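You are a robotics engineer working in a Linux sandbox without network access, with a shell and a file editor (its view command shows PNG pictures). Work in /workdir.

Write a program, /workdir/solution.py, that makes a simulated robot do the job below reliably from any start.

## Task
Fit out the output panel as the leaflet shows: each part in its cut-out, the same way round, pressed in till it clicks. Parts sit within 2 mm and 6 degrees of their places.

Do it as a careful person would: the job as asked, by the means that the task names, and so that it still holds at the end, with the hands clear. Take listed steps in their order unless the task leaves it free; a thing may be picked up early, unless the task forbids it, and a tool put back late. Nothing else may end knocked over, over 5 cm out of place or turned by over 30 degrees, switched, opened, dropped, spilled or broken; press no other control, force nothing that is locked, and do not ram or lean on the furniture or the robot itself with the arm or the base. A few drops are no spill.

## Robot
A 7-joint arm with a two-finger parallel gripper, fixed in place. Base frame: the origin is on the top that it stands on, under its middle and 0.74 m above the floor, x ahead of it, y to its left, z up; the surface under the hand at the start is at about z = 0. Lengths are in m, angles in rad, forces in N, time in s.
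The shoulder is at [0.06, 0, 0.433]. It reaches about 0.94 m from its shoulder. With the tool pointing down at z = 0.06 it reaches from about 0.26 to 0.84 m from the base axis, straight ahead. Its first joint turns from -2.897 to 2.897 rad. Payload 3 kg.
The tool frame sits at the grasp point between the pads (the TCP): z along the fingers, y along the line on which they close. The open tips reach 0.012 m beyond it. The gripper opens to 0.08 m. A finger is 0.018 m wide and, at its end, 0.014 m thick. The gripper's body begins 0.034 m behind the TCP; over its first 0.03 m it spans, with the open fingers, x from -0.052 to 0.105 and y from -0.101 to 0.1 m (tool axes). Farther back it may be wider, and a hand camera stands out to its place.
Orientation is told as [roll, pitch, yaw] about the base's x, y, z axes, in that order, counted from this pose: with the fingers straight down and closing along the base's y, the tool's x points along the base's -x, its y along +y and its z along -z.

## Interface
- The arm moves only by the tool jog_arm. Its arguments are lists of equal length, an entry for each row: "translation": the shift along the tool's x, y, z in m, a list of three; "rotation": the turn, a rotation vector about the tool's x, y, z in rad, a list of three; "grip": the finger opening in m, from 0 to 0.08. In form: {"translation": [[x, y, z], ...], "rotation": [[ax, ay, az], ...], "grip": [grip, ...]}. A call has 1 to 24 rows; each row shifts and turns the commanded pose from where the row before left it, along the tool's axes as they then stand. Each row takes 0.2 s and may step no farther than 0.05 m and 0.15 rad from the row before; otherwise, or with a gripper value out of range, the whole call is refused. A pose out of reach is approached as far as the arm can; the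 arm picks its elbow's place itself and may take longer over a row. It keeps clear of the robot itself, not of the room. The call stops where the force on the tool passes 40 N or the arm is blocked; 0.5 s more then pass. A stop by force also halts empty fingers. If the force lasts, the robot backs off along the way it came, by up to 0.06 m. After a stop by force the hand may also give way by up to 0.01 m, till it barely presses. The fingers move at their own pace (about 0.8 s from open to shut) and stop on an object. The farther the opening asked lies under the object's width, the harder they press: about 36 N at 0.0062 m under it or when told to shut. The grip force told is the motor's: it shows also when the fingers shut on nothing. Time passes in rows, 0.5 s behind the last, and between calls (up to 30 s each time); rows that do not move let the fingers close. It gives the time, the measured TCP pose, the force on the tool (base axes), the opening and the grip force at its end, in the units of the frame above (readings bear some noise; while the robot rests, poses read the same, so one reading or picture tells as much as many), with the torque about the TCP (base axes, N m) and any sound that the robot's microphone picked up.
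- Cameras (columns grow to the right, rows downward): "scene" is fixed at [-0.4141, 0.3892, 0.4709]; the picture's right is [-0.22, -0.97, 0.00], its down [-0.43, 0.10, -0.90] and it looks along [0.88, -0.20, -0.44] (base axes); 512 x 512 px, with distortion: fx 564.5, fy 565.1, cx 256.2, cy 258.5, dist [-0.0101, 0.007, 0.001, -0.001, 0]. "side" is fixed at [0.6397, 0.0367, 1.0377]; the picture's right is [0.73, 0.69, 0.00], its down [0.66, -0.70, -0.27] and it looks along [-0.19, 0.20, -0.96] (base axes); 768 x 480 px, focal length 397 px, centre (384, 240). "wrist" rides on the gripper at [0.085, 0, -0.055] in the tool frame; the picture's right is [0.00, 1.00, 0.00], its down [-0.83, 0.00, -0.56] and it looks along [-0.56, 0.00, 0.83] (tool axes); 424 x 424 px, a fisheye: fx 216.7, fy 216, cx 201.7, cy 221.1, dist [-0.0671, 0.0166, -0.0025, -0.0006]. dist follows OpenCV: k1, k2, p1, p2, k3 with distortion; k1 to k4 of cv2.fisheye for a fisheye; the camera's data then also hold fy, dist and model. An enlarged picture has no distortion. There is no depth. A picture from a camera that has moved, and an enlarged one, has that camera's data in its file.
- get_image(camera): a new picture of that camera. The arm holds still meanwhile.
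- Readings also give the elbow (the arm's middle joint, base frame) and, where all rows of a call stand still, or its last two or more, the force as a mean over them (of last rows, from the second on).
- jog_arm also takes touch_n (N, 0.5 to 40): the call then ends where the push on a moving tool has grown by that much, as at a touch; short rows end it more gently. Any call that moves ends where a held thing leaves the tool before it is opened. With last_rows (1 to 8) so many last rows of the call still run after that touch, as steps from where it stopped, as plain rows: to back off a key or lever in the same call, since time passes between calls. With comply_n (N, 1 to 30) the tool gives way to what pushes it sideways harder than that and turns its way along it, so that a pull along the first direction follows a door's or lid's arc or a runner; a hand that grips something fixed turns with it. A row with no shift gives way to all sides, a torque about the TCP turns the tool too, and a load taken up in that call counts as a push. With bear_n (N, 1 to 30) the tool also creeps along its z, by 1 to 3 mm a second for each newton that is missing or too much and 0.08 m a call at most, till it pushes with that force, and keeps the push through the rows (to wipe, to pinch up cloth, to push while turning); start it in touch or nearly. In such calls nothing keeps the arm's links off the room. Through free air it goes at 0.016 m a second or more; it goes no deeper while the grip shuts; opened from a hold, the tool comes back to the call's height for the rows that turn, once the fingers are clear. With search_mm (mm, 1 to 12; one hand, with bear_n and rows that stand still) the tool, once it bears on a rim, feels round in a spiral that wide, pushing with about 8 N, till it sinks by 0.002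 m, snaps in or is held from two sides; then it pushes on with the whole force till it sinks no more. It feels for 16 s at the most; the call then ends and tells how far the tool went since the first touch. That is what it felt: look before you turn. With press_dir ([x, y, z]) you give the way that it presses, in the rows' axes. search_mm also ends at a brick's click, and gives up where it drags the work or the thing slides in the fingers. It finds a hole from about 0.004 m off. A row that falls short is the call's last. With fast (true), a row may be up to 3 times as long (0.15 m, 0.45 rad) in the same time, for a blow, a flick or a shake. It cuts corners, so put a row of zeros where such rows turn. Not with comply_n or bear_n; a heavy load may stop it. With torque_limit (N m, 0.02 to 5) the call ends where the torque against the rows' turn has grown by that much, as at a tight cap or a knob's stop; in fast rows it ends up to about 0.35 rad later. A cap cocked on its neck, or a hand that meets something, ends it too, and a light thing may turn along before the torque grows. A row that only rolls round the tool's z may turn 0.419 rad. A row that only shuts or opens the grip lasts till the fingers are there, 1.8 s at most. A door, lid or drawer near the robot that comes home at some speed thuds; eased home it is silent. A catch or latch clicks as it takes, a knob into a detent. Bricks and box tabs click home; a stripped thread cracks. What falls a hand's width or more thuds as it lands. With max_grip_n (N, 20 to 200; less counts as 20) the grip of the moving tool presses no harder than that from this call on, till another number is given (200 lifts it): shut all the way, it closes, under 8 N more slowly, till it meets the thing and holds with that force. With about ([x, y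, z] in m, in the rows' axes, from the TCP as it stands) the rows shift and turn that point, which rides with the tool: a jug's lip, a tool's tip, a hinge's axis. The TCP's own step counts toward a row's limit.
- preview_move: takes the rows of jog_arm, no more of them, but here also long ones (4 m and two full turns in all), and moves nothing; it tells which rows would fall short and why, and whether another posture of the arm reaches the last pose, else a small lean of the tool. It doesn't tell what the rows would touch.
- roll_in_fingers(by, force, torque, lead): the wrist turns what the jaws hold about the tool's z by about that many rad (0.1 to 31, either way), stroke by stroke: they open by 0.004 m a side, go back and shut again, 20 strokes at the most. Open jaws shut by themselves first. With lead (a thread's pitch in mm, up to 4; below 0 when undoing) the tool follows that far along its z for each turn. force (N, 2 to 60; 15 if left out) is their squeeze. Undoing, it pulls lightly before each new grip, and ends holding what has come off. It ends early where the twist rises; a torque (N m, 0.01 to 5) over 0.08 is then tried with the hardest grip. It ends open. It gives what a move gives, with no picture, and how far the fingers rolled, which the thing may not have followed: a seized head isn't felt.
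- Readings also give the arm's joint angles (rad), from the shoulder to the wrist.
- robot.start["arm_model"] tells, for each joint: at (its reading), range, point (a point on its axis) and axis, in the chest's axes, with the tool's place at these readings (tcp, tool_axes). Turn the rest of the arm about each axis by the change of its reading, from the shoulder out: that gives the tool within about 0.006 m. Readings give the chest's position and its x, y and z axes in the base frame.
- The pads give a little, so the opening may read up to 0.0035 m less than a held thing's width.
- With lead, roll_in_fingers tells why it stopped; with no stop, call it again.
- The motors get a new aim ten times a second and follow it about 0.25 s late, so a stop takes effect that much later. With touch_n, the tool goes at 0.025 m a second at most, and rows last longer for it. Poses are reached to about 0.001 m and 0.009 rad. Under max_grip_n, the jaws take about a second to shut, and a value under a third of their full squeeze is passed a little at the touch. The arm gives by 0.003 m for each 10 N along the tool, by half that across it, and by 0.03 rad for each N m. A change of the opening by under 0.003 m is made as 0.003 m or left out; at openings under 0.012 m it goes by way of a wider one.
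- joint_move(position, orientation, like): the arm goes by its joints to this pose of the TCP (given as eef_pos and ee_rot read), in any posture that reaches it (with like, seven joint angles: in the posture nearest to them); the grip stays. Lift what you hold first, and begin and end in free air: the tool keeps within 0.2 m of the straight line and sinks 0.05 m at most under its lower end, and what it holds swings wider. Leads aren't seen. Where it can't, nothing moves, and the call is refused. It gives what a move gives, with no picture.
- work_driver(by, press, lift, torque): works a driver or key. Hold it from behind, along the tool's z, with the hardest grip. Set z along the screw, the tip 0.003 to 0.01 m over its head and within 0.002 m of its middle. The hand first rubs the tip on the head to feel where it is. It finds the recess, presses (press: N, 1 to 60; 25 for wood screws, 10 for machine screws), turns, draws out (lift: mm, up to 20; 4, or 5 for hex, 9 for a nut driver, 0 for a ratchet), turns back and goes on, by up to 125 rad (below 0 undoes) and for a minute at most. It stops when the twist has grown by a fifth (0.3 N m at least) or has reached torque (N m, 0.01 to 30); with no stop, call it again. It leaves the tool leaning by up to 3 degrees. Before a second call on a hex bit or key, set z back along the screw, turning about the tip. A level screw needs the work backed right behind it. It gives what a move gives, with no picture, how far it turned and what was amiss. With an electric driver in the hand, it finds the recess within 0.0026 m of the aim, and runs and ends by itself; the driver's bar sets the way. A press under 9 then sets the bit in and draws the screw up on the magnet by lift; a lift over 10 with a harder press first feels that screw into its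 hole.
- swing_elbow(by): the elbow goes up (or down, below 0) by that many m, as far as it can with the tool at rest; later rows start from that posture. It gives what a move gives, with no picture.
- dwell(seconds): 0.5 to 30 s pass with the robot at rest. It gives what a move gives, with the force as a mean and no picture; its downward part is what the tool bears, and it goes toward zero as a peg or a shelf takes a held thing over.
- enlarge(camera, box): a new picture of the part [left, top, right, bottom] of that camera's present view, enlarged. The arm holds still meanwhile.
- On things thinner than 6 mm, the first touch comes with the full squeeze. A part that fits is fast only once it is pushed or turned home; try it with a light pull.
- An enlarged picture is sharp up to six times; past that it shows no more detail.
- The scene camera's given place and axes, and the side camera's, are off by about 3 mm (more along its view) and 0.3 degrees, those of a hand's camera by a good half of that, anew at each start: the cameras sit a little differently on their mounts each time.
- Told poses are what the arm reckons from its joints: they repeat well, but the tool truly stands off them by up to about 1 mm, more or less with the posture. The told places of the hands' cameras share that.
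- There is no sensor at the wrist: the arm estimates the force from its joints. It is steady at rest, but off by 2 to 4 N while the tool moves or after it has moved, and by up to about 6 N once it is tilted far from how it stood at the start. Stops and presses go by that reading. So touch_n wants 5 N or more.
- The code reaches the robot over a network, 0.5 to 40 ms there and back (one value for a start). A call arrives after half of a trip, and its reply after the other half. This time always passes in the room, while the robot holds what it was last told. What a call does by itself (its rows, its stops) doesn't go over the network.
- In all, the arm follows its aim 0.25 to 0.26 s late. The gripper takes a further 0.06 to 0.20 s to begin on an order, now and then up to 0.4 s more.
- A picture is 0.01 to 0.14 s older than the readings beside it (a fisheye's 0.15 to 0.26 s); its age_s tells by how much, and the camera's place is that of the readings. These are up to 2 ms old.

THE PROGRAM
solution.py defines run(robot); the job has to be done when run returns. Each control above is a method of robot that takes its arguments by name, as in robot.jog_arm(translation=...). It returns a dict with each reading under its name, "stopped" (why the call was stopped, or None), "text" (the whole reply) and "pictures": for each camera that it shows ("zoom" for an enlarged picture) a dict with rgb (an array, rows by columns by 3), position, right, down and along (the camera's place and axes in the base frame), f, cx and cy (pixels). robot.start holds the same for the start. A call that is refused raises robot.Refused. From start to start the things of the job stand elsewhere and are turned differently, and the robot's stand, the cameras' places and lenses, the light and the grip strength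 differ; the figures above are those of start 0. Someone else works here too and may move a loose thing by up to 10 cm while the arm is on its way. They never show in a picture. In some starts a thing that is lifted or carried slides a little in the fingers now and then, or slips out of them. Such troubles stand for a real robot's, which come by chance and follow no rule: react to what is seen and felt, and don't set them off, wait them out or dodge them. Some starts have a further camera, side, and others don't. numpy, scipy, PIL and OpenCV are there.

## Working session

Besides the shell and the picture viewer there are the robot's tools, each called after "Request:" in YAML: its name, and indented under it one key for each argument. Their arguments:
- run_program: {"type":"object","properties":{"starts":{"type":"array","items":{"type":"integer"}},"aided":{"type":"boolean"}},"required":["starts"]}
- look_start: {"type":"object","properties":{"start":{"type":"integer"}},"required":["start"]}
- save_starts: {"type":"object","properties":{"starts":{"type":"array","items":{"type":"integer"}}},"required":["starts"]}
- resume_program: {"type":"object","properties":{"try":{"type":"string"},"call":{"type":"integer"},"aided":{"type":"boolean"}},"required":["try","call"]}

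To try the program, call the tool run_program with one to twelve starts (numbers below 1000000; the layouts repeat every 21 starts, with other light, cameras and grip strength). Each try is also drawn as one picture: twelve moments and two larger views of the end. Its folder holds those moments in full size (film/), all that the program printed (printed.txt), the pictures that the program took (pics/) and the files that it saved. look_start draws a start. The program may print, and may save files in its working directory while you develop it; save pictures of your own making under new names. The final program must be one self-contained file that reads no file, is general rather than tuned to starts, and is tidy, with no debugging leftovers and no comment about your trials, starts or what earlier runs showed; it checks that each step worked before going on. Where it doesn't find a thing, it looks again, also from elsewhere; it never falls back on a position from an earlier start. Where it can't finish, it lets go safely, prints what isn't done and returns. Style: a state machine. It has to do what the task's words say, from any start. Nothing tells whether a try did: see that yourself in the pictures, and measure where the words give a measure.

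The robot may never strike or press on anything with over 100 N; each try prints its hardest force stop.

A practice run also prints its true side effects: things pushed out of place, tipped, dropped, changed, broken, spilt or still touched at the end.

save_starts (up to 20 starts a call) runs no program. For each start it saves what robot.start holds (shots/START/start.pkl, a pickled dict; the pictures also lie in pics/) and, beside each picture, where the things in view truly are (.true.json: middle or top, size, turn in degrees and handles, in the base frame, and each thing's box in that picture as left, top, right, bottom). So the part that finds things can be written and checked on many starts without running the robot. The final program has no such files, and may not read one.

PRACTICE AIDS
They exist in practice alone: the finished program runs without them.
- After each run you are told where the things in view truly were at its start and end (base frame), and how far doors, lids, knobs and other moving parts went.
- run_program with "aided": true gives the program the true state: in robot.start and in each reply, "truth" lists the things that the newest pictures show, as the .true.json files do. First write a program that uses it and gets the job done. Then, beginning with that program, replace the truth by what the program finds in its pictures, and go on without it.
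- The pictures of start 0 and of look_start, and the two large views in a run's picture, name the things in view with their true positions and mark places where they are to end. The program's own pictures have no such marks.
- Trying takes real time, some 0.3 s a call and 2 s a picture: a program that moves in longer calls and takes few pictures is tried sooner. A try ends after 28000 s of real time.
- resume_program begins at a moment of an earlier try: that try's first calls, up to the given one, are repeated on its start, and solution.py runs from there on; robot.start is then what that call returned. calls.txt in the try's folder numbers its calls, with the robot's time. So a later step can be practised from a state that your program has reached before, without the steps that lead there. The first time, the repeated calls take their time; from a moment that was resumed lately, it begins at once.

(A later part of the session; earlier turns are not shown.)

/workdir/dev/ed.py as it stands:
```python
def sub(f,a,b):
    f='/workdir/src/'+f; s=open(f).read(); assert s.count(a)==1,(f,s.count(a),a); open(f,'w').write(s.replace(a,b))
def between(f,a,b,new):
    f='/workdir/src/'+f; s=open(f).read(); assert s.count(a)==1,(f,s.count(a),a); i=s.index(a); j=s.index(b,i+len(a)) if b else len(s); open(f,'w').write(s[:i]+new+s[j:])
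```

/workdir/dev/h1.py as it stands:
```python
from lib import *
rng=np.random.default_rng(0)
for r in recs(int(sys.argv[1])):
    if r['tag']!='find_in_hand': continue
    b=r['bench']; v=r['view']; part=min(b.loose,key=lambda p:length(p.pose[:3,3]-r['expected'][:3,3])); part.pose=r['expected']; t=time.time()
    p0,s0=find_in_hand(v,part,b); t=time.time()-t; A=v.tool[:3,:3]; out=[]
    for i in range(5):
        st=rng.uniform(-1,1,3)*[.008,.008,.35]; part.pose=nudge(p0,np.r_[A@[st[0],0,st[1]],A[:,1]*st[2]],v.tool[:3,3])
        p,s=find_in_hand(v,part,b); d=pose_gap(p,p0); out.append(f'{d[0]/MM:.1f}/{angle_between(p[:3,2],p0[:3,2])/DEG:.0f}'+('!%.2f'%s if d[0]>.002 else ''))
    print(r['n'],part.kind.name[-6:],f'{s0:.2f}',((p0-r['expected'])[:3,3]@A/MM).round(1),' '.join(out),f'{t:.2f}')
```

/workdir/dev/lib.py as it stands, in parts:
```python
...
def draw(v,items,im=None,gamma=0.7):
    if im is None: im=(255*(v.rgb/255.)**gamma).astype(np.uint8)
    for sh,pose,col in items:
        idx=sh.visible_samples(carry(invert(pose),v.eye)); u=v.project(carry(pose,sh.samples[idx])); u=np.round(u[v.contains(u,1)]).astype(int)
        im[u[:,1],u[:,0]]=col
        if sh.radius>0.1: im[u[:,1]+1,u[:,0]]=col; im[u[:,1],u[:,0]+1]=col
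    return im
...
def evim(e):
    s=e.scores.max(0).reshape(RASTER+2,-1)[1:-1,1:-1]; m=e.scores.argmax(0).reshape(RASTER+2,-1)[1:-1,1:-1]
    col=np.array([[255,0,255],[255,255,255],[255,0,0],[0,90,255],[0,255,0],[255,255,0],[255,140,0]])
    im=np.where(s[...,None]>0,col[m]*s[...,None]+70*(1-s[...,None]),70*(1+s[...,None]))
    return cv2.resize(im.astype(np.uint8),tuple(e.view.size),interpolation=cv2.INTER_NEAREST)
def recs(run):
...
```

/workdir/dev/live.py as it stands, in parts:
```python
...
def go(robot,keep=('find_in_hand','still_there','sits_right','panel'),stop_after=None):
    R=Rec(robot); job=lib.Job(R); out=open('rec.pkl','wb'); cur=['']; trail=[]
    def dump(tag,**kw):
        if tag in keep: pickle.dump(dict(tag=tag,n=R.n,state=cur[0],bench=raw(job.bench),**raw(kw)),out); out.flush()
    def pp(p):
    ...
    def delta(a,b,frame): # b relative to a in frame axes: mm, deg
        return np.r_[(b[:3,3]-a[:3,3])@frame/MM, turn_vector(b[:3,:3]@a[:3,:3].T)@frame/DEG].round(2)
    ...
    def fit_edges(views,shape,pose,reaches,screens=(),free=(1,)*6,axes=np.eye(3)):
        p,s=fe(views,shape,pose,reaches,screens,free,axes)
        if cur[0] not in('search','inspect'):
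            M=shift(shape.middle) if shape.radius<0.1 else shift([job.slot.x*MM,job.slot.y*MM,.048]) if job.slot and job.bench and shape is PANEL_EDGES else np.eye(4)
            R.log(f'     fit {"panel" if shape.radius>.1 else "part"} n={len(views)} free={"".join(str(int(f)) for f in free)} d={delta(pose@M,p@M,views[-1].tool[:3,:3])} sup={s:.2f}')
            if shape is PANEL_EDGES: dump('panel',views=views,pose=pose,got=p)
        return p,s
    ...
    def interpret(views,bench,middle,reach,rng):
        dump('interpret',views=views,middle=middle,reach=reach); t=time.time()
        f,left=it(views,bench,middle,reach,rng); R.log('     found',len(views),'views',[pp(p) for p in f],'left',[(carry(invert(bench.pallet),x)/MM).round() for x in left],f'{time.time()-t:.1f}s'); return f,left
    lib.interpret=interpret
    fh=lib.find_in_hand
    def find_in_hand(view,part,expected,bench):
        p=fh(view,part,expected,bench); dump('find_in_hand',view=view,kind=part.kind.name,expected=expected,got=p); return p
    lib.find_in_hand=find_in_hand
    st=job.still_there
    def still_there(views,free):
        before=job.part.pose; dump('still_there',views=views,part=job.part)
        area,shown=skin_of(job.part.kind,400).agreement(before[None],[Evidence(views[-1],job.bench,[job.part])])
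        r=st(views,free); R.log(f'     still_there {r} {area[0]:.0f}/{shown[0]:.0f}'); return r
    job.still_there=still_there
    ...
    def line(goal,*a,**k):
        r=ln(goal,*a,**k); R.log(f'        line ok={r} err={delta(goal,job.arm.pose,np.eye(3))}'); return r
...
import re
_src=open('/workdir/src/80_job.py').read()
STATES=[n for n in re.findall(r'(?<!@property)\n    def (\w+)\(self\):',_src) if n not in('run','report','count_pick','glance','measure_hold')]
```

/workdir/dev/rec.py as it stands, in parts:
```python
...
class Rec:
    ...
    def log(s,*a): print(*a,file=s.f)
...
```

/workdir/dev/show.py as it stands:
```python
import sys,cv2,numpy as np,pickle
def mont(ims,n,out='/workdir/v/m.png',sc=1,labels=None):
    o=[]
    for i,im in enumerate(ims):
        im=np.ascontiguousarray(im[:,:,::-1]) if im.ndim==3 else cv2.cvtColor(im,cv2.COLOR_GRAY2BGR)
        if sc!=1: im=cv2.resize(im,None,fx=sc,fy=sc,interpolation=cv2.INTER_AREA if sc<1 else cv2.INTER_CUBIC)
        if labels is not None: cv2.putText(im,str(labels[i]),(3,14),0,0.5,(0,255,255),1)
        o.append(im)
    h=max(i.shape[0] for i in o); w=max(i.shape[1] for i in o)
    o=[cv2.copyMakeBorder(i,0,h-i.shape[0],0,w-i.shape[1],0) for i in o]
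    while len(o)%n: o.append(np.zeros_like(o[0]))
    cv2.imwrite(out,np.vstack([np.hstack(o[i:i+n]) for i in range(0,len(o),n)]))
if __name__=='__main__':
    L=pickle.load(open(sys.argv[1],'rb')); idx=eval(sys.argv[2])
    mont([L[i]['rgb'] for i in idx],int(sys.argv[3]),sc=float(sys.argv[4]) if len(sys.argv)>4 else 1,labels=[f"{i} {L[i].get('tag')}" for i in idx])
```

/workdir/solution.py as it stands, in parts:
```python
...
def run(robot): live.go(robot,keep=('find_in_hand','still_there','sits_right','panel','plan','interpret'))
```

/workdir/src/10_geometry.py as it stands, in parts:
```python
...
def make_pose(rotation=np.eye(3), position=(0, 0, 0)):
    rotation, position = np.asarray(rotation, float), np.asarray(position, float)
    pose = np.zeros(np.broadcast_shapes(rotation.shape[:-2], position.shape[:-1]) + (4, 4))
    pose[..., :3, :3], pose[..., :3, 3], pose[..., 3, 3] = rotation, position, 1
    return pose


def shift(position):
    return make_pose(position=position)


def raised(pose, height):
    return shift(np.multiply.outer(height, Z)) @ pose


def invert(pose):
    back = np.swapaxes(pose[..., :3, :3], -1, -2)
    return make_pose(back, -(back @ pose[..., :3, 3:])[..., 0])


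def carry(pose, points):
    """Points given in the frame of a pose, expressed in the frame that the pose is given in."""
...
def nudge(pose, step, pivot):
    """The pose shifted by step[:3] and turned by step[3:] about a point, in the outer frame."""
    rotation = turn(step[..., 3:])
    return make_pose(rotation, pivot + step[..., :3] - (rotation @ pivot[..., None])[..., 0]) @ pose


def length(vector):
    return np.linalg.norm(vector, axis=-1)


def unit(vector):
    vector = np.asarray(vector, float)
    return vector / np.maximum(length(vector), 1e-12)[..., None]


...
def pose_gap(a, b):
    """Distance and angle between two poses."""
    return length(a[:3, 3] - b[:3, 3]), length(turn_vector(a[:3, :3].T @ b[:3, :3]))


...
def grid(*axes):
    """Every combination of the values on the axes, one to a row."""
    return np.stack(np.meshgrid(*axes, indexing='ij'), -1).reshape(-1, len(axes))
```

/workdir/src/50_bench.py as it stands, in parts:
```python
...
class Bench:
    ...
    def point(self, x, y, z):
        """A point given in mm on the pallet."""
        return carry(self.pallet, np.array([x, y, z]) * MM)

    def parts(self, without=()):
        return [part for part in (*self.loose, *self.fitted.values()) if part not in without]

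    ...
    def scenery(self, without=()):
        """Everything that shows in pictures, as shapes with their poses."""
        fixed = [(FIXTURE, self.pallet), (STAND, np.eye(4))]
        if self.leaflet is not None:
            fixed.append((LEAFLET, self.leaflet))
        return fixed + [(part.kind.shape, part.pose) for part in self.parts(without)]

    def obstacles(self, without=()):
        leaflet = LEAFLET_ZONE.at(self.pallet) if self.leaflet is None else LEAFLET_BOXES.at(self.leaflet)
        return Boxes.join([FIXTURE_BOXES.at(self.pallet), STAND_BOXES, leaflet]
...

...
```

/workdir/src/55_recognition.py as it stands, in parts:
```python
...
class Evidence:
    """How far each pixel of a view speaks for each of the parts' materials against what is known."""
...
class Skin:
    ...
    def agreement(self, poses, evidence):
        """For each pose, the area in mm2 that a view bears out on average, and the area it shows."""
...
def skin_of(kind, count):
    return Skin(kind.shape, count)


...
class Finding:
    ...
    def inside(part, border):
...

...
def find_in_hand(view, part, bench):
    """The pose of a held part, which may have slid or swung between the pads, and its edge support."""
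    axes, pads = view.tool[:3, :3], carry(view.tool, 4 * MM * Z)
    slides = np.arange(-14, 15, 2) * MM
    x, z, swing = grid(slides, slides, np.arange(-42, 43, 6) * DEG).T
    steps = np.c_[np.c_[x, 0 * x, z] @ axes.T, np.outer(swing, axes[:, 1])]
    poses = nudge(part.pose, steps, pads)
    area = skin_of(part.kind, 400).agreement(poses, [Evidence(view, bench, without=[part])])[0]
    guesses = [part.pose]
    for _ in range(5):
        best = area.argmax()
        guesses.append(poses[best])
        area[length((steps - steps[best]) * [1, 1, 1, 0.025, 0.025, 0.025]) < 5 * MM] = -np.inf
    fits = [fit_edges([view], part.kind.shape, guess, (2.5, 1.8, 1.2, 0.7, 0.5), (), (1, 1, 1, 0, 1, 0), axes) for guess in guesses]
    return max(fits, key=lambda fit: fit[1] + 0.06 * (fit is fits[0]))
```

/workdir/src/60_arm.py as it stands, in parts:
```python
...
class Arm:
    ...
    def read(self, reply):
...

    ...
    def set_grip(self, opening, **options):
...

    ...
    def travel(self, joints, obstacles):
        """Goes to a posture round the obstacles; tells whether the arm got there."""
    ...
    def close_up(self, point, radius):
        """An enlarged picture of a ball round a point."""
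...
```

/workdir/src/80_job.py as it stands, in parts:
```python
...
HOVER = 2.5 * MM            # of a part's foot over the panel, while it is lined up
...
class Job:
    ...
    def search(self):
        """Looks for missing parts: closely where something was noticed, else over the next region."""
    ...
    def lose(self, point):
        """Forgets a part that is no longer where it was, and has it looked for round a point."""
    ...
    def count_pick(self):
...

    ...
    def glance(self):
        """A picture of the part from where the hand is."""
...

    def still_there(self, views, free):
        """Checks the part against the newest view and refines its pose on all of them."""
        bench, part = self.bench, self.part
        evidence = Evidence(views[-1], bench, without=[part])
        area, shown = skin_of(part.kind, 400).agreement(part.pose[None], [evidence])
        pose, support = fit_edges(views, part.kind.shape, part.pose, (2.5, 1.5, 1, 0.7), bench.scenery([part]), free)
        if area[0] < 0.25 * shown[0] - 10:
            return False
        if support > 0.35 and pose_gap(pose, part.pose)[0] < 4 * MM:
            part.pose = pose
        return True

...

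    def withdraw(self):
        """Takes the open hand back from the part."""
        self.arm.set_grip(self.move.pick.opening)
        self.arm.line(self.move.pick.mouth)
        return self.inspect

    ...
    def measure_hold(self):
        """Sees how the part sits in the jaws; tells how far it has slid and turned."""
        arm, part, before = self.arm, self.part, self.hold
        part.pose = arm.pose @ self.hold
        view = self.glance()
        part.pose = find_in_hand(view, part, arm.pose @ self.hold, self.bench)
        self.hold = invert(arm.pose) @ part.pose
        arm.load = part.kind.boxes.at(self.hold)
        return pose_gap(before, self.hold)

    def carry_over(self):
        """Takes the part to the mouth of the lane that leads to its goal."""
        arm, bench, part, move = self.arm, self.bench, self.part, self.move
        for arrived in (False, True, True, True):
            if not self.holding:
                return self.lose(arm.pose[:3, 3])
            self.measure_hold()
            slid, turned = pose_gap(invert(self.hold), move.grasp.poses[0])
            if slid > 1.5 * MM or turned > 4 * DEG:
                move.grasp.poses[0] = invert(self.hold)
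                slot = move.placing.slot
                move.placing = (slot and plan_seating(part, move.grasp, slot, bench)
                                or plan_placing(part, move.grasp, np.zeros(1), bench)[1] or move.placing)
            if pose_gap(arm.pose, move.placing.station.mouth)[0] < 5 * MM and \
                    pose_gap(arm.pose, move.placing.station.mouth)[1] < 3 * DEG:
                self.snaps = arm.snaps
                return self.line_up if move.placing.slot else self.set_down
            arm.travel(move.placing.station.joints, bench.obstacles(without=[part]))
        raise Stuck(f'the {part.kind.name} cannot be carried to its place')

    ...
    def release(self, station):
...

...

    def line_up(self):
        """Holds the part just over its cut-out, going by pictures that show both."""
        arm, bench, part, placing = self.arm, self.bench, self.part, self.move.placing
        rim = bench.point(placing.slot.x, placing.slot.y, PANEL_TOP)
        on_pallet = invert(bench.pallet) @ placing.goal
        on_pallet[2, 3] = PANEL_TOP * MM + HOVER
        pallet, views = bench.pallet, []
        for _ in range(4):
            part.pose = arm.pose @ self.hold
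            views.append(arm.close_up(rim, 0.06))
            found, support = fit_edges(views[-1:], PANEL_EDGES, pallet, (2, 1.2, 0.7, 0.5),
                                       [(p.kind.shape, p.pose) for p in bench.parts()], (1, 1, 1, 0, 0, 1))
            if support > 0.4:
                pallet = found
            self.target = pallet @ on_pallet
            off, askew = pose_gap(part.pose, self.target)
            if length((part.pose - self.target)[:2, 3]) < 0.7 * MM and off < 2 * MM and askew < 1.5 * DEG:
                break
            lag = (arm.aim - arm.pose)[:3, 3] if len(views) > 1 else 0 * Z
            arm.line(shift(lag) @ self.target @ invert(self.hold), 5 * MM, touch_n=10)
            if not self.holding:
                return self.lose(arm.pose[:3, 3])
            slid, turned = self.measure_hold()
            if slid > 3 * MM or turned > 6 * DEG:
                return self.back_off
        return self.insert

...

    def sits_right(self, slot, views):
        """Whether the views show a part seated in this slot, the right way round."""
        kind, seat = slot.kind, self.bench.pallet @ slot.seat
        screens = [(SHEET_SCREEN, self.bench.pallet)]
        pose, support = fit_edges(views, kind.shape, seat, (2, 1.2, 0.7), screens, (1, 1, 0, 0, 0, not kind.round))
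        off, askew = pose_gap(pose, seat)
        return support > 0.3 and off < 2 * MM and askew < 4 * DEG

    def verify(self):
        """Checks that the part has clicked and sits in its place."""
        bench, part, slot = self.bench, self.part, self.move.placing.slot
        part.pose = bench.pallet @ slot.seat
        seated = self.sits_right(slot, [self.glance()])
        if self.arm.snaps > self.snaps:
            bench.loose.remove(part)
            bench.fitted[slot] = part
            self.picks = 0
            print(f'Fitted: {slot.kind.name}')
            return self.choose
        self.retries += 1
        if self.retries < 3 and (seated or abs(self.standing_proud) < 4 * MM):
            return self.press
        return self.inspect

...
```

```bash
cd /workdir/dev; python - <<'EOF'
from ed import *
between('55_recognition.py','''    guesses = [part.pose]''',None,'''
    def refined(guess):
        return fit_edges([view], part.kind.shape, guess, (2.5, 1.8, 1.2, 0.7, 0.5), (), (1, 1, 1, 0, 1, 0), axes)

    fits = [refined(part.pose)]
    for _ in range(10):
        best = area.argmax()
        fits.append(refined(poses[best]))
        area[length((steps - steps[best]) * [1, 1, 1, 0.025, 0.025, 0.025]) < 5 * MM] = -np.inf
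    leader = max(fits, key=lambda fit: fit[1])[0]
    for depth, swing in grid([-5 * MM, 0, 5 * MM], [-12 * DEG, 0, 12 * DEG]):
        face = carry(leader, part.kind.face * MM * Z)
        fits.append(refined(nudge(leader, np.r_[depth * unit(face - view.eye), swing * axes[:, 1]], face)))
    return max(fits, key=lambda fit: fit[1] + 0.06 * (fit is fits[0]))
''')
f='80_job.py'
between(f,'    def still_there(self','    def withdraw(self','''    def still_there(self, views):
        """Checks the part against the newest view, and corrects its place from all of them."""
        bench, part = self.bench, self.part
        area, shown = skin_of(part.kind, 400).agreement(part.pose[None], [Evidence(views[-1], bench, without=[part])])
        if area[0] < 0.25 * shown[0] - 10:
            return False
        pose, support = fit_edges(views, part.kind.shape, part.pose, (2.5, 1.5, 1, 0.7), bench.scenery([part]),
                                  (1, 1, len(views) > 1, 0, 0, 0))
        if support > 0.35 and pose_gap(pose, part.pose)[0] < 4 * MM:
            part.pose = pose
        return True

    def reach(self):
        """Brings the open jaws round the part."""
        arm, part, pick = self.arm, self.part, self.move.pick
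        planned = part.centre
        arm.set_grip(pick.opening)
        if not arm.travel(pick.joints, self.bench.obstacles()):
            return self.inspect
        views = [self.glance()]
        if not self.still_there(views):
            return self.inspect
        tool = shift(part.centre - planned) @ pick.tool
        arm.line(shift(0.75 * (pick.mouth - pick.tool)[:3, 3]) @ tool)
        arm.line(tool, 5 * MM, touch_n=10)
        if pose_gap(arm.pose, tool)[0] < 3 * MM and self.still_there([*views, self.glance()]):
            return self.grip
        return self.withdraw

''')
sub(f,'''        part.pose = find_in_hand(view, part, arm.pose @ self.hold, self.bench)
''','''        part.pose = arm.pose @ self.hold
        pose, support = find_in_hand(view, part, self.bench)
        if support > 0.35:
            part.pose = pose
''')
sub(f,'''        for arrived in (False, True, True, True):''','''        for _ in range(5):''')
sub(f,'''            if pose_gap(arm.pose, move.placing.station.mouth)[0] < 5 * MM and \\
                    pose_gap(arm.pose, move.placing.station.mouth)[1] < 3 * DEG:
''','''            away, askew = pose_gap(arm.pose, move.placing.station.mouth)
            if away < 8 * MM and askew < 5 * DEG:
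''')
between(f,'    def line_up(self','    def sits_right','''    def locate_seat(self):
        """Corrects the pose of the seat by a picture that shows the panel along with the held part."""
        arm, bench, slot = self.arm, self.bench, self.move.placing.slot
        view = arm.close_up(bench.point(slot.x, slot.y, PANEL_TOP), 0.06)
        pallet, support = fit_edges([view], PANEL_EDGES, bench.pallet, (2.5, 1.8, 1.2, 0.7, 0.5),
                                    [(part.kind.shape, part.pose) for part in bench.parts()], (1, 1, 1, 0, 0, 1))
        facing = make_pose(bench.pallet[:3, :3].T @ self.move.placing.goal[:3, :3])
        self.seat = (pallet if support > 0.4 else bench.pallet) @ slot.seat @ facing

    def line_up(self):
        """Holds the part just over its cut-out."""
        arm = self.arm
        self.locate_seat()
        for _ in range(3):
            arm.line(raised(self.seat, self.part.kind.neck * MM + HOVER) @ invert(self.hold), 5 * MM, touch_n=10)
            if not self.holding:
                return self.lose(arm.pose[:3, 3])
            slid, turned = self.measure_hold()
            if slid > 3 * MM or turned > 6 * DEG:
                break
            self.locate_seat()
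            if length((self.part.pose - self.seat)[:2, 3]) < 2 * MM:
                return self.insert
        return self.back_off

    def back_off(self):
        """Lifts the part off the panel again, for a new start."""
        self.count_pick()
        self.arm.line(raised(self.arm.pose, 40 * MM))
        return self.carry_over

    def insert(self):
        """Lowers the part into the cut-out, and lets go only once it is well inside."""
        arm, placing = self.arm, self.move.placing
        seated = self.seat @ invert(self.hold)
        on_rim = raised(seated, self.part.kind.neck * MM)
        arm.line(raised(on_rim, HOVER))
        arm.line(raised(seated, (placing.goal - self.bench.pallet @ placing.slot.seat)[2, 3]), 1.5 * MM, touch_n=12)
        if not self.holding:
            return self.lose(arm.pose[:3, 3])
        if arm.pose[2, 3] > on_rim[2, 3] - 5 * MM:
            return self.back_off
        self.release(placing.station)
        arm.line(raised(arm.pose, 22 * MM))
        self.retries = 0
        return self.press

    def press(self):
        """Pushes the part home with the fingertips, sparing any control on it."""
        arm, kind, axes = self.arm, self.part.kind, self.move.placing.station.tool[:3, :3]
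        top = carry(self.seat, (kind.face if np.isfinite(kind.ledge) else kind.height) * MM * Z)
        tip = np.array([-5 * MM * np.sign(axes[2, 0]) * (abs(axes[2, 0]) > 4 * DEG), 0, FINGERTIP])
        tool = make_pose(axes, top - axes @ tip)
        arm.set_grip(self.move.grasp.widths[0] - 2 * kind.ledge * MM)
        arm.line(raised(tool, max(arm.pose[2, 3] - tool[2, 3], 20 * MM)))
        for force in (28, 32, 36):
            if arm.line(raised(tool, 3 * MM), 5 * MM, touch_n=10) or arm.pose[2, 3] < tool[2, 3] + 20 * MM:
                arm.line(raised(tool, -14 * MM), 1.5 * MM, touch_n=force)
            self.proud = arm.pose[2, 3] - tool[2, 3]
            if arm.snaps > self.snaps:
                break
            arm.line(raised(tool, self.proud + 4 * MM))
        arm.line(raised(tool, 45 * MM))
        return self.verify

''')
sub(f,"if self.retries < 3 and (seated or abs(self.standing_proud) < 4 * MM):","if self.retries < 2 and (seated or abs(self.proud) < 12 * MM):")
s=open('live.py').read()
s=s.replace('''    def find_in_hand(view,part,expected,bench):
        p=fh(view,part,expected,bench); dump('find_in_hand',view=view,kind=part.kind.name,expected=expected,got=p); return p''','''    def find_in_hand(view,part,bench):
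        c=cur[0]; cur[0]='search'; p,s=fh(view,part,bench); cur[0]=c; dump('find_in_hand',view=view,kind=part.kind.name,expected=part.pose,got=p)
        d=delta(part.pose@shift(part.kind.shape.middle),p@shift(part.kind.shape.middle),view.tool[:3,:3]); R.log(f'     fit phand {d[[0,1,2,4]]} sup={s:.2f}')
        if max(abs(d[:3]))>2 or abs(d[4])>6: trail.append(f'slid({d[0]:.0f},{d[2]:.0f},{d[4]:.0f}|{s:.1f})')
        return p,s''')
s=s.replace("def still_there(views,free):","def still_there(views):").replace("r=st(views,free);","r=st(views);")
s=s.replace("'glance','measure_hold')","'glance','measure_hold','locate_seat')")
s=s.replace("for p in f],'left'","for p in f],'left'").replace("    def dump(tag,**kw):\n        if tag in keep:","    def dump(tag,**kw):\n        if tag in keep:")
open('live.py','w').write(s)
EOF
export OMP_NUM_THREADS=1 OPENBLAS_NUM_THREADS=1; python h1.py 4 | grep '!'; python -c "import live"
```

```text
100 outlet 0.93 [-0.3  0.3  0.4] 0.0/0 0.0/0 26.2/2!0.61 0.0/0 0.0/0 0.25
209  meter 0.76 [0.8 0.4 0.3] 0.0/0 0.0/0 2.1/5!0.77 0.0/0 2.0/5!0.76 0.31
241  meter 0.65 [ 0.9 -0.  -0.3] 0.1/1 0.0/0 0.0/0 0.2/1 7.4/17!0.49 0.32
388 t lamp 0.58 [ 1.2 -1.5 -1.8] 2.0/0 2.1/0!0.54 2.0/0!0.59 3.1/0!0.50 1.5/0 0.29
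391 t lamp 0.54 [ 1.8 -0.4 -1.9] 3.8/0!0.51 0.2/0 13.2/0!0.49 0.7/0 13.1/0!0.48 0.22
528 reaker 0.89 [ 0.4 -0.1  0. ] 1.0/0 0.0/0 0.0/0 0.0/0 2.1/2!0.83 0.29
```

Request:
run_program:
  starts: [42,44,45,47,48,49,50,52,53,54]

```text
start 42: the program ran to its end; ended at 937 s after 672 calls; force stops 0; side effects: none; picture: runs/014_start42/film.png
truly, at the start (base frame, m): mains outlet middle [0.049, 0.336, 0.023], turned 165.0 degrees; mains outlet middle [0.272, 0.14, 0.021], turned 101.0 degrees; volt meter middle [0.773, 0.179, 0.014], turned 67.0 degrees; charging module middle [0.639, 0.173, 0.024], turned -24.0 degrees; rocker switch middle [0.695, 0.345, 0.031], turned 0.0 degrees; reset breaker middle [0.623, 0.422, 0.017], turned 23.0 degrees; pilot lamp middle [0.732, 0.392, 0.022], turned 16.0 degrees; output panel middle [0.405, 0.29, 0.042], turned 0.0 degrees; output panel pallet middle [0.405, 0.29, 0.023], turned 0.0 degrees; panel leaflet middle [0.362, 0.571, 0.133], turned -2.0 degrees
truly, at the end (base frame, m): mains outlet middle [0.315, 0.288, 0.038], turned 0.0 degrees; mains outlet middle [0.373, 0.288, 0.038], turned 0.0 degrees; volt meter middle [0.441, 0.312, 0.039], turned 0.0 degrees; charging module middle [0.441, 0.264, 0.037], turned 180.0 degrees; rocker switch middle [0.503, 0.31, 0.041], turned 0.0 degrees; reset breaker middle [0.623, 0.422, 0.017], turned 23.0 degrees; pilot lamp middle [0.501, 0.113, 0.008], turned -148.0 degrees; output panel middle [0.405, 0.29, 0.042], turned 0.0 degrees; output panel pallet middle [0.405, 0.29, 0.023], turned 0.0 degrees
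Fitted: mains outlet
Fitted: mains outlet
Fitted: volt meter
Fitted: charging module
Fitted: rocker switch
Cannot go on: too many tries at the pilot lamp
Not fitted: pilot lamp, reset breaker
outT39 outF0 outT82 outF0 metT82 metF1 modT90 modF0 swiF1 lamT85 slid(-4,5,9|0.9) lamT85 WITHDRAW lamT85 WITHDRAW lamT85 WITHDRAW lamT85 WITHDRAW lamT85 WITHDRAW lamT85 WITHDRAW lamT85 WITHDRAW lamT85 WITHDRAW lamT85 WITHDRAW lamT86 WITHDRAW lamT86 WITHDRAW lamT86 WITHDRAW lamT85 WITHDRAW LET_GO real=1099

start 44: the program ran to its end; ended at 1022 s after 729 calls; force stops 0; side effects: none; picture: runs/014_start44/film.png
truly, at the start (base frame, m): mains outlet middle [0.271, 0.097, 0.028], turned 138.0 degrees; mains outlet middle [0.247, -0.042, 0.028], turned -45.0 degrees; volt meter middle [0.654, -0.308, 0.027], turned -45.0 degrees; charging module middle [0.597, -0.53, 0.015], turned -20.0 degrees; rocker switch middle [0.766, -0.393, 0.014], turned -63.0 degrees; reset breaker middle [0.499, -0.348, 0.024], turned 131.0 degrees; pilot lamp middle [0.682, -0.473, 0.008], turned -85.0 degrees; panel leaflet middle [0.634, 0.016, 0.133], turned -49.0 degrees; output panel middle [0.456, -0.187, 0.042], turned -45.0 degrees; output panel pallet middle [0.456, -0.187, 0.023], turned -45.0 degrees
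truly, at the end (base frame, m): mains outlet middle [0.391, -0.125, 0.038], turned -45.0 degrees; mains outlet middle [0.432, -0.167, 0.038], turned -45.0 degrees; volt meter middle [0.497, -0.198, 0.039], turned -45.0 degrees; charging module middle [0.464, -0.232, 0.037], turned 135.0 degrees; rocker switch middle [0.54, -0.243, 0.041], turned -44.0 degrees; reset breaker middle [0.5, -0.348, 0.024], turned 131.0 degrees; pilot lamp middle [0.311, -0.375, 0.008], turned 42.0 degrees; output panel middle [0.456, -0.188, 0.042], turned -45.0 degrees; output panel pallet middle [0.456, -0.187, 0.023], turned -45.0 degrees
Fitted: mains outlet
Fitted: mains outlet
Fitted: volt meter
Fitted: charging module
Fitted: rocker switch
Cannot go on: too many tries at the pilot lamp
Not fitted: pilot lamp, reset breaker
outF0 outF0 metF1 modT180 modT84 modF0 swiT171 swiT171 swiT85 swiF0 lamT86 lamT85 WITHDRAW lamT85 WITHDRAW lamT85 WITHDRAW lamT85 WITHDRAW lamT85 WITHDRAW lamT85 WITHDRAW lamT85 WITHDRAW lamT85 WITHDRAW lamT85 WITHDRAW lamT86 WITHDRAW lamT85 WITHDRAW lamT85 WITHDRAW lamT85 WITHDRAW LET_GO real=1189

start 45: the program ran to its end; ended at 995 s after 748 calls; force stops 0; side effects: none; picture: runs/014_start45/film.png
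truly, at the start (base frame, m): mains outlet middle [0.2, 0.373, 0.023], turned -56.0 degrees; mains outlet middle [0.121, 0.277, 0.028], turned 179.0 degrees; volt meter middle [0.74, 0.109, 0.023], turned 98.0 degrees; charging module middle [0.818, 0.205, 0.015], turned 89.0 degrees; rocker switch middle [0.628, 0.128, 0.026], turned 66.0 degrees; reset breaker middle [0.681, 0.052, 0.01], turned -62.0 degrees; pilot lamp middle [0.804, 0.142, 0.015], turned -78.0 degrees; output panel middle [0.455, 0.24, 0.042], turned 0.0 degrees; output panel pallet middle [0.455, 0.24, 0.023], turned 0.0 degrees; panel leaflet middle [0.538, 0.495, 0.133], turned 4.0 degrees
truly, at the end (base frame, m): mains outlet middle [0.424, 0.238, 0.038], turned 0.0 degrees; mains outlet middle [0.366, 0.238, 0.038], turned 0.0 degrees; volt meter middle [0.492, 0.262, 0.039], turned 0.0 degrees; charging module middle [0.492, 0.214, 0.037], turned 180.0 degrees; rocker switch middle [0.554, 0.26, 0.041], turned 0.0 degrees; reset breaker middle [0.681, 0.052, 0.01], turned -62.0 degrees; pilot lamp middle [0.803, 0.143, 0.015], turned -76.0 degrees; output panel middle [0.456, 0.24, 0.042], turned 0.0 degrees; output panel pallet middle [0.455, 0.24, 0.023], turned 0.0 degrees; panel leaflet middle [0.538, 0.495, 0.133], turned 4.0 degrees
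Fitted: mains outlet
Fitted: mains outlet
Fitted: volt meter
Fitted: charging module
Fitted: rocker switch
Cannot go on: too many tries at the pilot lamp
Not fitted: pilot lamp, reset breaker
outF0 slid(0,5,1|0.8) outT25 outF0 metT32 LOSE@inspect metF1 LOSE@carry_over metF1 modT180 modT84 modF0 swiT85 swiF0 lamT49 WITHDRAW lamT49 WITHDRAW lamT48 WITHDRAW lamT49 WITHDRAW lamT49 WITHDRAW lamT49 WITHDRAW lamT48 WITHDRAW lamT48 WITHDRAW lamT49 WITHDRAW lamT49 WITHDRAW lamT49 WITHDRAW lamT48 WITHDRAW lamT47 WITHDRAW lamT48 WITHDRAW LET_GO real=1155

start 47: the program ran to its end; ended at 898 s after 644 calls; force stops 0; side effects: none; picture: runs/014_start47/film.png
truly, at the start (base frame, m): mains outlet middle [0.196, 0.249, 0.021], turned -40.0 degrees; mains outlet middle [0.077, 0.308, 0.028], turned 156.0 degrees; volt meter middle [0.324, 0.561, 0.027], turned -41.0 degrees; charging module middle [0.298, 0.736, 0.024], turned 142.0 degrees; rocker switch middle [0.353, 0.7, 0.031], turned 45.0 degrees; reset breaker middle [0.419, 0.692, 0.024], turned -147.0 degrees; pilot lamp middle [0.383, 0.503, 0.022], turned 17.0 degrees; output panel middle [0.187, 0.456, 0.042], turned 45.0 degrees; output panel pallet middle [0.187, 0.456, 0.023], turned 45.0 degrees
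truly, at the end (base frame, m): mains outlet middle [0.166, 0.432, 0.038], turned 45.0 degrees; mains outlet middle [0.125, 0.391, 0.038], turned 45.0 degrees; volt meter middle [0.197, 0.497, 0.039], turned 45.0 degrees; charging module middle [0.232, 0.464, 0.037], turned -135.0 degrees; rocker switch middle [0.243, 0.54, 0.041], turned 45.0 degrees; reset breaker middle [0.419, 0.692, 0.024], turned -147.0 degrees; pilot lamp middle [0.383, 0.503, 0.022], turned 17.0 degrees; output panel middle [0.187, 0.456, 0.042], turned 45.0 degrees; output panel pallet middle [0.187, 0.456, 0.023], turned 45.0 degrees; panel leaflet middle [0.007, 0.651, 0.133], turned 49.0 degrees
Fitted: mains outlet
Fitted: mains outlet
Fitted: volt meter
Fitted: charging module
Fitted: rocker switch
Cannot go on: too many tries at the pilot lamp
Not fitted: pilot lamp, reset breaker
outF0 outT82 outF0 metF1 modT83 slid(-0,5,-1|0.9) modT83 slid(-0,-3,-9|0.9) slid(-1,3,6|0.9) modF0 swiF1 lamT86 WITHDRAW lamT86 WITHDRAW lamT86 WITHDRAW lamT86 WITHDRAW lamT86 WITHDRAW lamT86 WITHDRAW lamT86 WITHDRAW lamT86 WITHDRAW lamT86 WITHDRAW lamT86 WITHDRAW lamT86 WITHDRAW lamT86 WITHDRAW lamT86 WITHDRAW lamT86 WITHDRAW LET_GO real=1062

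start 48: the program ran to its end; ended at 740 s after 545 calls; force stops 1, the hardest at 42 N; side effects: none; picture: runs/014_start48/film.png
truly, at the start (base frame, m): mains outlet middle [0.139, 0.294, 0.028], turned -43.0 degrees; mains outlet middle [0.277, 0.151, 0.028], turned -59.0 degrees; volt meter middle [0.572, 0.078, 0.027], turned 129.0 degrees; charging module middle [0.82, 0.192, 0.017], turned -81.0 degrees; rocker switch middle [0.692, 0.304, 0.026], turned 0.0 degrees; reset breaker middle [0.858, 0.102, 0.01], turned 20.0 degrees; pilot lamp middle [0.79, 0.294, 0.022], turned 177.0 degrees; panel leaflet middle [0.483, 0.473, 0.133], turned -1.0 degrees; output panel middle [0.455, 0.19, 0.042], turned 0.0 degrees; output panel pallet middle [0.455, 0.19, 0.023], turned 0.0 degrees
truly, at the end (base frame, m): mains outlet middle [0.366, 0.188, 0.038], turned 0.0 degrees; mains outlet middle [0.424, 0.188, 0.038], turned 0.0 degrees; volt meter middle [0.492, 0.212, 0.039], turned 0.0 degrees; charging module middle [0.492, 0.164, 0.037], turned 0.0 degrees; rocker switch middle [0.554, 0.21, 0.041], turned 0.0 degrees; reset breaker middle [0.536, 0.163, 0.04], turned -143.0 degrees; pilot lamp middle [0.565, 0.163, 0.041], turned -129.0 degrees; output panel middle [0.456, 0.19, 0.042], turned 0.0 degrees; output panel pallet middle [0.455, 0.19, 0.023], turned 0.0 degrees; panel leaflet middle [0.483, 0.473, 0.133], turned -1.0 degrees
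Fitted: mains outlet
Fitted: mains outlet
Fitted: volt meter
Fitted: charging module
Fitted: rocker switch
Fitted: pilot lamp
Fitted: reset breaker
All parts are fitted and have clicked home.
outF0 outF0 metF1 slid(-0,3,-0|0.7) modT84 modF0 swiT84 slid(-7,4,-6|0.6) swiF1 lamT86 slid(-5,7,20|0.8) lamT85 slid(-4,2,-4|0.8) slid(3,-1,3|0.9) lamF0 breT84 breT84 breF1 real=1013

start 49: the program ran to its end; ended at 966 s after 675 calls; force stops 0; side effects: none; picture: runs/014_start49/film.png
truly, at the start (base frame, m): mains outlet middle [0.27, 0.158, 0.024], turned -153.0 degrees; mains outlet middle [0.286, 0.234, 0.028], turned 80.0 degrees; volt meter middle [0.655, 0.18, 0.027], turned 159.0 degrees; charging module middle [0.807, 0.231, 0.015], turned -91.0 degrees; rocker switch middle [0.785, 0.404, 0.026], turned -55.0 degrees; reset breaker middle [0.567, 0.206, 0.024], turned 80.0 degrees; pilot lamp middle [0.808, 0.163, 0.008], turned -88.0 degrees; output panel middle [0.455, 0.29, 0.042], turned 0.0 degrees; output panel pallet middle [0.455, 0.29, 0.023], turned 0.0 degrees
truly, at the end (base frame, m): mains outlet middle [0.423, 0.288, 0.038], turned 0.0 degrees; mains outlet middle [0.365, 0.288, 0.038], turned 0.0 degrees; volt meter middle [0.491, 0.312, 0.039], turned 0.0 degrees; charging module middle [0.492, 0.264, 0.037], turned 0.0 degrees; rocker switch middle [0.553, 0.309, 0.041], turned 0.0 degrees; reset breaker middle [0.567, 0.206, 0.024], turned 80.0 degrees; pilot lamp middle [0.503, 0.115, 0.008], turned 139.0 degrees; output panel middle [0.455, 0.29, 0.042], turned 0.0 degrees; output panel pallet middle [0.455, 0.29, 0.023], turned 0.0 degrees; panel leaflet middle [0.513, 0.544, 0.133], turned -5.0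 degrees
Fitted: mains outlet
Fitted: mains outlet
Fitted: volt meter
Fitted: charging module
Fitted: rocker switch
Cannot go on: too many tries at the pilot lamp
Not fitted: pilot lamp, reset breaker
outF0 outT26 outF0 metF0 modT48 modF0 swiT86 slid(-2,0,1|0.9) swiT85 swiF0 lamT85 slid(-5,3,-0|0.7) slid(-4,2,3|0.8) lamT86 WITHDRAW lamT85 WITHDRAW lamT86 WITHDRAW lamT85 WITHDRAW lamT86 WITHDRAW lamT85 WITHDRAW lamT85 WITHDRAW lamT85 WITHDRAW lamT85 WITHDRAW lamT85 WITHDRAW lamT85 WITHDRAW lamT85 WITHDRAW lamT85 WITHDRAW LET_GO real=1113

start 50: the program ran to its end; ended at 734 s after 533 calls; force stops 0; side effects: none; picture: runs/014_start50/film.png
truly, at the start (base frame, m): mains outlet middle [0.326, 0.121, 0.028], turned -158.0 degrees; mains outlet middle [0.348, -0.006, 0.021], turned 169.0 degrees; volt meter middle [0.75, 0.273, 0.022], turned -46.0 degrees; charging module middle [0.676, 0.098, 0.024], turned 85.0 degrees; rocker switch middle [0.863, 0.158, 0.017], turned 31.0 degrees; reset breaker middle [0.665, -0.046, 0.01], turned 102.0 degrees; pilot lamp middle [0.793, -0.03, 0.008], turned 52.0 degrees; panel leaflet middle [0.474, 0.394, 0.133], turned 1.0 degrees; output panel middle [0.505, 0.14, 0.042], turned 0.0 degrees
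truly, at the end (base frame, m): mains outlet middle [0.415, 0.138, 0.038], turned 0.0 degrees; mains outlet middle [0.473, 0.138, 0.038], turned 0.0 degrees; volt meter middle [0.541, 0.162, 0.039], turned 0.0 degrees; charging module middle [0.676, 0.098, 0.024], turned 85.0 degrees; rocker switch middle [0.863, 0.158, 0.017], turned 31.0 degrees; reset breaker middle [0.665, -0.046, 0.01], turned 102.0 degrees; pilot lamp middle [0.793, -0.03, 0.008], turned 52.0 degrees; output panel middle [0.505, 0.14, 0.042], turned 0.0 degrees; output panel pallet middle [0.505, 0.14, 0.023], turned 0.0 degrees; panel leaflet middle [0.474, 0.394, 0.133], turned 1.0 degrees
Fitted: mains outlet
Fitted: mains outlet
Fitted: volt meter
Cannot go on: too many tries at the charging module
Not fitted: charging module, rocker switch, pilot lamp, reset breaker
outF0 outT82 slid(-1,2,-4|1.0) outF0 metT26 metF1 modT84 WITHDRAW modT84 WITHDRAW modT84 WITHDRAW modT84 WITHDRAW modT84 WITHDRAW modT84 WITHDRAW modT84 WITHDRAW modT84 WITHDRAW modT84 WITHDRAW modT84 WITHDRAW modT84 WITHDRAW modT84 WITHDRAW modT84 WITHDRAW modT84 WITHDRAW LET_GO real=851

start 52: the program ran to its end; ended at 698 s after 516 calls; force stops 0; side effects: none; picture: runs/014_start52/film.png
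truly, at the start (base frame, m): mains outlet middle [0.189, 0.403, 0.028], turned -152.0 degrees; mains outlet middle [0.234, 0.179, 0.028], turned -100.0 degrees; volt meter middle [0.71, 0.422, 0.022], turned 89.0 degrees; charging module middle [0.665, 0.174, 0.024], turned 147.0 degrees; rocker switch middle [0.818, 0.266, 0.015], turned -1.0 degrees; reset breaker middle [0.807, 0.16, 0.01], turned -53.0 degrees; pilot lamp middle [0.63, 0.257, 0.022], turned 166.0 degrees; panel leaflet middle [0.434, 0.562, 0.133], turned 2.0 degrees
truly, at the end (base frame, m): mains outlet middle [0.423, 0.288, 0.038], turned 0.0 degrees; mains outlet middle [0.365, 0.288, 0.038], turned 0.0 degrees; volt meter middle [0.491, 0.312, 0.039], turned 0.0 degrees; charging module middle [0.665, 0.174, 0.024], turned 148.0 degrees; rocker switch middle [0.818, 0.266, 0.015], turned -1.0 degrees; reset breaker middle [0.807, 0.16, 0.01], turned -53.0 degrees; pilot lamp middle [0.63, 0.257, 0.022], turned 166.0 degrees; output panel middle [0.455, 0.29, 0.042], turned 0.0 degrees; output panel pallet middle [0.455, 0.29, 0.023], turned 0.0 degrees; panel leaflet middle [0.434, 0.562, 0.133], turned 2.0 degrees
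Fitted: mains outlet
Fitted: mains outlet
Fitted: volt meter
Cannot go on: too many tries at the charging module
Not fitted: charging module, rocker switch, pilot lamp, reset breaker
outF0 outF0 metT32 metF1 modT84 WITHDRAW modT83 WITHDRAW modT83 WITHDRAW modT84 WITHDRAW modT83 WITHDRAW modT83 WITHDRAW modT83 WITHDRAW modT83 WITHDRAW modT83 WITHDRAW modT83 WITHDRAW modT83 WITHDRAW modT83 WITHDRAW modT83 WITHDRAW modT83 WITHDRAW LET_GO real=835

start 53: the program ran to its end; ended at 887 s after 642 calls; force stops 0; side effects: none; picture: runs/014_start53/film.png
truly, at the start (base frame, m): mains outlet middle [0.237, 0.282, 0.028], turned 92.0 degrees; mains outlet middle [0.21, 0.174, 0.028], turned 80.0 degrees; volt meter middle [0.64, 0.405, 0.027], turned -39.0 degrees; charging module middle [0.57, 0.227, 0.024], turned -11.0 degrees; rocker switch middle [0.63, 0.143, 0.015], turned -93.0 degrees; reset breaker middle [0.561, 0.279, 0.024], turned -164.0 degrees; pilot lamp middle [0.712, 0.172, 0.021], turned -170.0 degrees; panel leaflet middle [0.355, 0.54, 0.133], turned 0.0 degrees; output panel middle [0.405, 0.29, 0.042], turned 0.0 degrees; output panel pallet middle [0.405, 0.29, 0.023], turned 0.0 degrees
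truly, at the end (base frame, m): mains outlet middle [0.315, 0.288, 0.038], turned 0.0 degrees; mains outlet middle [0.373, 0.288, 0.038], turned 0.0 degrees; volt meter middle [0.441, 0.312, 0.039], turned 0.0 degrees; charging module middle [0.441, 0.264, 0.037], turned 180.0 degrees; rocker switch middle [0.503, 0.31, 0.04], turned 0.0 degrees; reset breaker middle [0.561, 0.279, 0.024], turned -164.0 degrees; pilot lamp middle [0.712, 0.172, 0.021], turned -169.0 degrees; output panel middle [0.405, 0.29, 0.042], turned 0.0 degrees; output panel pallet middle [0.405, 0.29, 0.023], turned 0.0 degrees
Fitted: mains outlet
Fitted: mains outlet
Fitted: volt meter
Fitted: charging module
Fitted: rocker switch
Cannot go on: too many tries at the pilot lamp
Not fitted: pilot lamp, reset breaker
outF0 outT0 outF0 metF1 modT83 WITHDRAW modT83 slid(-4,1,-8|0.8) modF0 swiT85 swiF0 lamT80 WITHDRAW lamT80 WITHDRAW lamT80 WITHDRAW lamT80 WITHDRAW lamT80 WITHDRAW lamT80 WITHDRAW lamT80 WITHDRAW lamT80 WITHDRAW lamT80 WITHDRAW lamT80 WITHDRAW lamT80 WITHDRAW lamT80 WITHDRAW lamT80 WITHDRAW lamT80 WITHDRAW LET_GO real=1032

start 54: the program ran to its end; ended at 1040 s after 723 calls; force stops 0; side effects: none; picture: runs/014_start54/film.png
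truly, at the start (base frame, m): mains outlet middle [0.019, 0.326, 0.028], turned 3.0 degrees; mains outlet middle [0.171, 0.157, 0.024], turned -38.0 degrees; volt meter middle [0.694, 0.362, 0.027], turned -96.0 degrees; charging module middle [0.705, 0.272, 0.019], turned 157.0 degrees; rocker switch middle [0.621, 0.147, 0.014], turned -111.0 degrees; reset breaker middle [0.512, 0.263, 0.024], turned -178.0 degrees; pilot lamp middle [0.63, 0.42, 0.015], turned -19.0 degrees; output panel middle [0.355, 0.29, 0.042], turned 0.0 degrees; output panel pallet middle [0.355, 0.29, 0.023], turned 0.0 degrees
truly, at the end (base frame, m): mains outlet middle [0.265, 0.288, 0.038], turned 0.0 degrees; mains outlet middle [0.323, 0.288, 0.038], turned 0.0 degrees; volt meter middle [0.391, 0.312, 0.039], turned 0.0 degrees; charging module middle [0.392, 0.264, 0.037], turned 180.0 degrees; rocker switch middle [0.453, 0.31, 0.041], turned 0.0 degrees; reset breaker middle [0.479, 0.125, 0.02], turned -96.0 degrees; pilot lamp middle [0.464, 0.263, 0.041], turned -94.0 degrees; output panel middle [0.355, 0.29, 0.042], turned 0.0 degrees; output panel pallet middle [0.355, 0.29, 0.023], turned 0.0 degrees; panel leaflet middle [0.337, 0.562, 0.133], turned 4.0 degrees
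Fitted: mains outlet
Fitted: mains outlet
Fitted: volt meter
Fitted: charging module
Fitted: rocker switch
Fitted: pilot lamp
Cannot go on: too many tries at the reset breaker
Not fitted: reset breaker
outF0 outT25 outF0 metF1 modT94 modT84 modF1 swiT171 swiT85 swiF0 lamT50 slid(-6,7,11|0.9) lamF1 breT85 slid(-2,1,-2|0.9) breT84 breT84 breT83 breT84 breT84 breT83 breT83 breT84 breT84 breT84 breT84 breT84 breT84 slid(-4,5,8|0.9) LET_GO real=1224
```

```bash
cd /workdir; cat > dev/fw.py <<'EOF'
import sys,re,glob,subprocess
# context before the n-th occurrence of a pattern
s,pat=sys.argv[1],sys.argv[2]; nth=int(sys.argv[3]); back=int(sys.argv[4]); fwd=int(sys.argv[5]) if len(sys.argv)>5 else 0
f=sorted(glob.glob(f'/workdir/runs/*start{s}/log.txt'))[-1]; n=0; k=0
for l in open(f):
    m=re.match(r'  #(\d+) ',l)
    if m: n=int(m[1])
    if re.search(pat,l):
        k+=1
        if k==nth: print('-----',s,subprocess.run(['python','/workdir/dev/lg.py',s,str(n-back),str(n+fwd),sys.argv[6] if len(sys.argv)>6 else '1'],capture_output=True,text=True).stdout.rstrip()); break
EOF
for s in 42 44 45 47 49 50 52 53; do python dev/fw.py $s '== withdraw' 2 9 | cut -c1-200; done
```

```text
----- 42 
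     found 3 views ['lamp(96.1,-176.4,7.1 t85)'] left [] 0.4s
     move T85 w=17 open=29 at=[-5.  5. 31.] tw=2 tilt 30->55 lean 0 to [  90. -165.    0.] cost 4.3+1.5 lane=[0. 0. 1.]
     part n=1 free=110000 d=[-0.66 -0.19 0.39 -0. -0. -0. ] sup=0.82 still_there True 185/352 still_there False 35/249
== withdraw #451 lamp(96.0,-175.6,7.1 t85)
----- 44 
     found 3 views ['lamp(29.0,-235.0,7.2 t85)'] left [] 0.3s
     move T85 w=17 open=29 at=[ 4.  6. 31.] tw=1 tilt 30->55 lean 0 to [  30. -165.    0.] cost 4.9+1.5 lane=[0. 0. 1.]
     part n=1 free=110000 d=[-1.14 -0.07 0.66 0. -0. 0. ] sup=0.91 still_there True 241/352 still_there False -1/242
== withdraw #496 lamp(30.3,-235.3,7.2 t85)
----- 45 
     found 3 views ['lamp(347.9,-98.6,14.3 t49)'] left [] 0.3s
     move T49 w=17 open=29 at=[-7.  2. 31.] tw=0 tilt 1->50 lean 0 to [  30. -165.    0.] cost 3.0+1.3 lane=[-0.  0.  1.]
     part n=1 free=110000 d=[-0.46 -0.47 0. 0. -0. 0. ] sup=0.93 still_there True 130/283 still_there False 4/242
== withdraw #508 lamp(348.5,-98.9,14.3 t49)
----- 47 
     found 3 views ['lamp(171.4,-105.5,21.7 t86)'] left [] 0.3s
     move T86 w=17 open=30 at=[ 0.  7. 31.] tw=5 tilt 31->55 lean 0 to [  30. -165.    0.] cost 4.1+1.5 lane=[-0. -0.  1.]
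     part n=1 free=110000 d=[ 0.1 -0.13 -0.06 0. -0. 0. ] sup=0.89 still_there True 181/319 still_there False -5/242
== withdraw #404 lamp(171.4,-105.7,21.7 t86)
----- 49 
     found 3 views ['lamp(48.9,-174.5,7.9 t85)'] left [] 0.3s
     move T85 w=17 open=29 at=[-7.  2. 31.] tw=4 tilt 30->55 lean 0 to [  30. -165.    0.] cost 4.2+1.5 lane=[-0.  0.  1.]
     part n=1 free=110000 d=[-0.47 0.43 0.28 -0. -0. -0. ] sup=0.86 still_there True 210/322 still_there False 14/249
== withdraw #454 lamp(49.0,-173.8,7.9 t85)
----- 50 
     found 3 views ['module(171.1,-42.1,23.9 t84)'] left [array([149., -36.,  20.])] 0.9s
     move T84 w=36 open=48 at=[ -0. -12.  32.] tw=0 tilt 29->55 lean 0 to [   0. -165.   -0.] cost 1.8+1.5 lane=[-0. -0.  1.]
     part n=1 free=110000 d=[-0.2 0.56 0.1 -0. -0. -0. ] sup=0.94 still_there True 433/965 still_there False 57/582
== withdraw #293 module(170.9,-42.6,23.9 t84)
----- 52 
     found 3 views ['module(210.1,-116.2,23.9 t83)'] left [] 0.5s
     move T83 w=36 open=48 at=[ 0. 12. 32.] tw=0 tilt 28->55 lean 0 to [  30. -165.    0.] cost 1.9+1.5 lane=[-0.  0.  1.]
     part n=1 free=110000 d=[-0.36 0.11 0.19 0. -0. -0. ] sup=0.94 still_there True 664/972 still_there False 115/683
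== withdraw #276 module(210.0,-116.6,23.9 t83)
----- 53 
     found 3 views ['lamp(307.3,-117.8,21.0 t80)'] left [] 0.3s
     move T80 w=17 open=30 at=[-4.  6. 31.] tw=5 tilt 25->55 lean 0 to [  90. -165.    0.] cost 3.8+1.5 lane=[-0. -0.  1.]
     part n=1 free=110000 d=[ 0.04 -0.07 -0.02 0. -0. 0. ] sup=0.77 still_there True 178/335 still_there False -15/231
== withdraw #383 lamp(307.2,-117.8,21.0 t80)
```

```bash
cd /workdir/dev; cat > v2.py <<'EOF'
from lib import *
ims=[];lab=[]
for s,n in ((42,451),(44,496),(45,508),(50,293),(52,276),(53,383)):
    for r in recs(s):
        if r['n']==n and r['tag']=='still_there':
            v=r['views'][-1]; p=r['part']; e=Evidence(v,r['bench'],[p]); sup=fit_edges(r['views'],p.kind.shape,p.pose,(2.5,1.5,1,.7),r['bench'].scenery([p]),(1,1,1,0,0,0))[1]
            ims+=[cv2.resize(x,(330,330),interpolation=cv2.INTER_AREA) for x in(draw(v,[(p.kind.shape,p.pose,(255,0,0))]),evim(e))]; lab+=[f'{s} {sup:.2f}','']; break
mont(ims,4,labels=lab)
EOF
python v2.py
```

```text
(no output)
```

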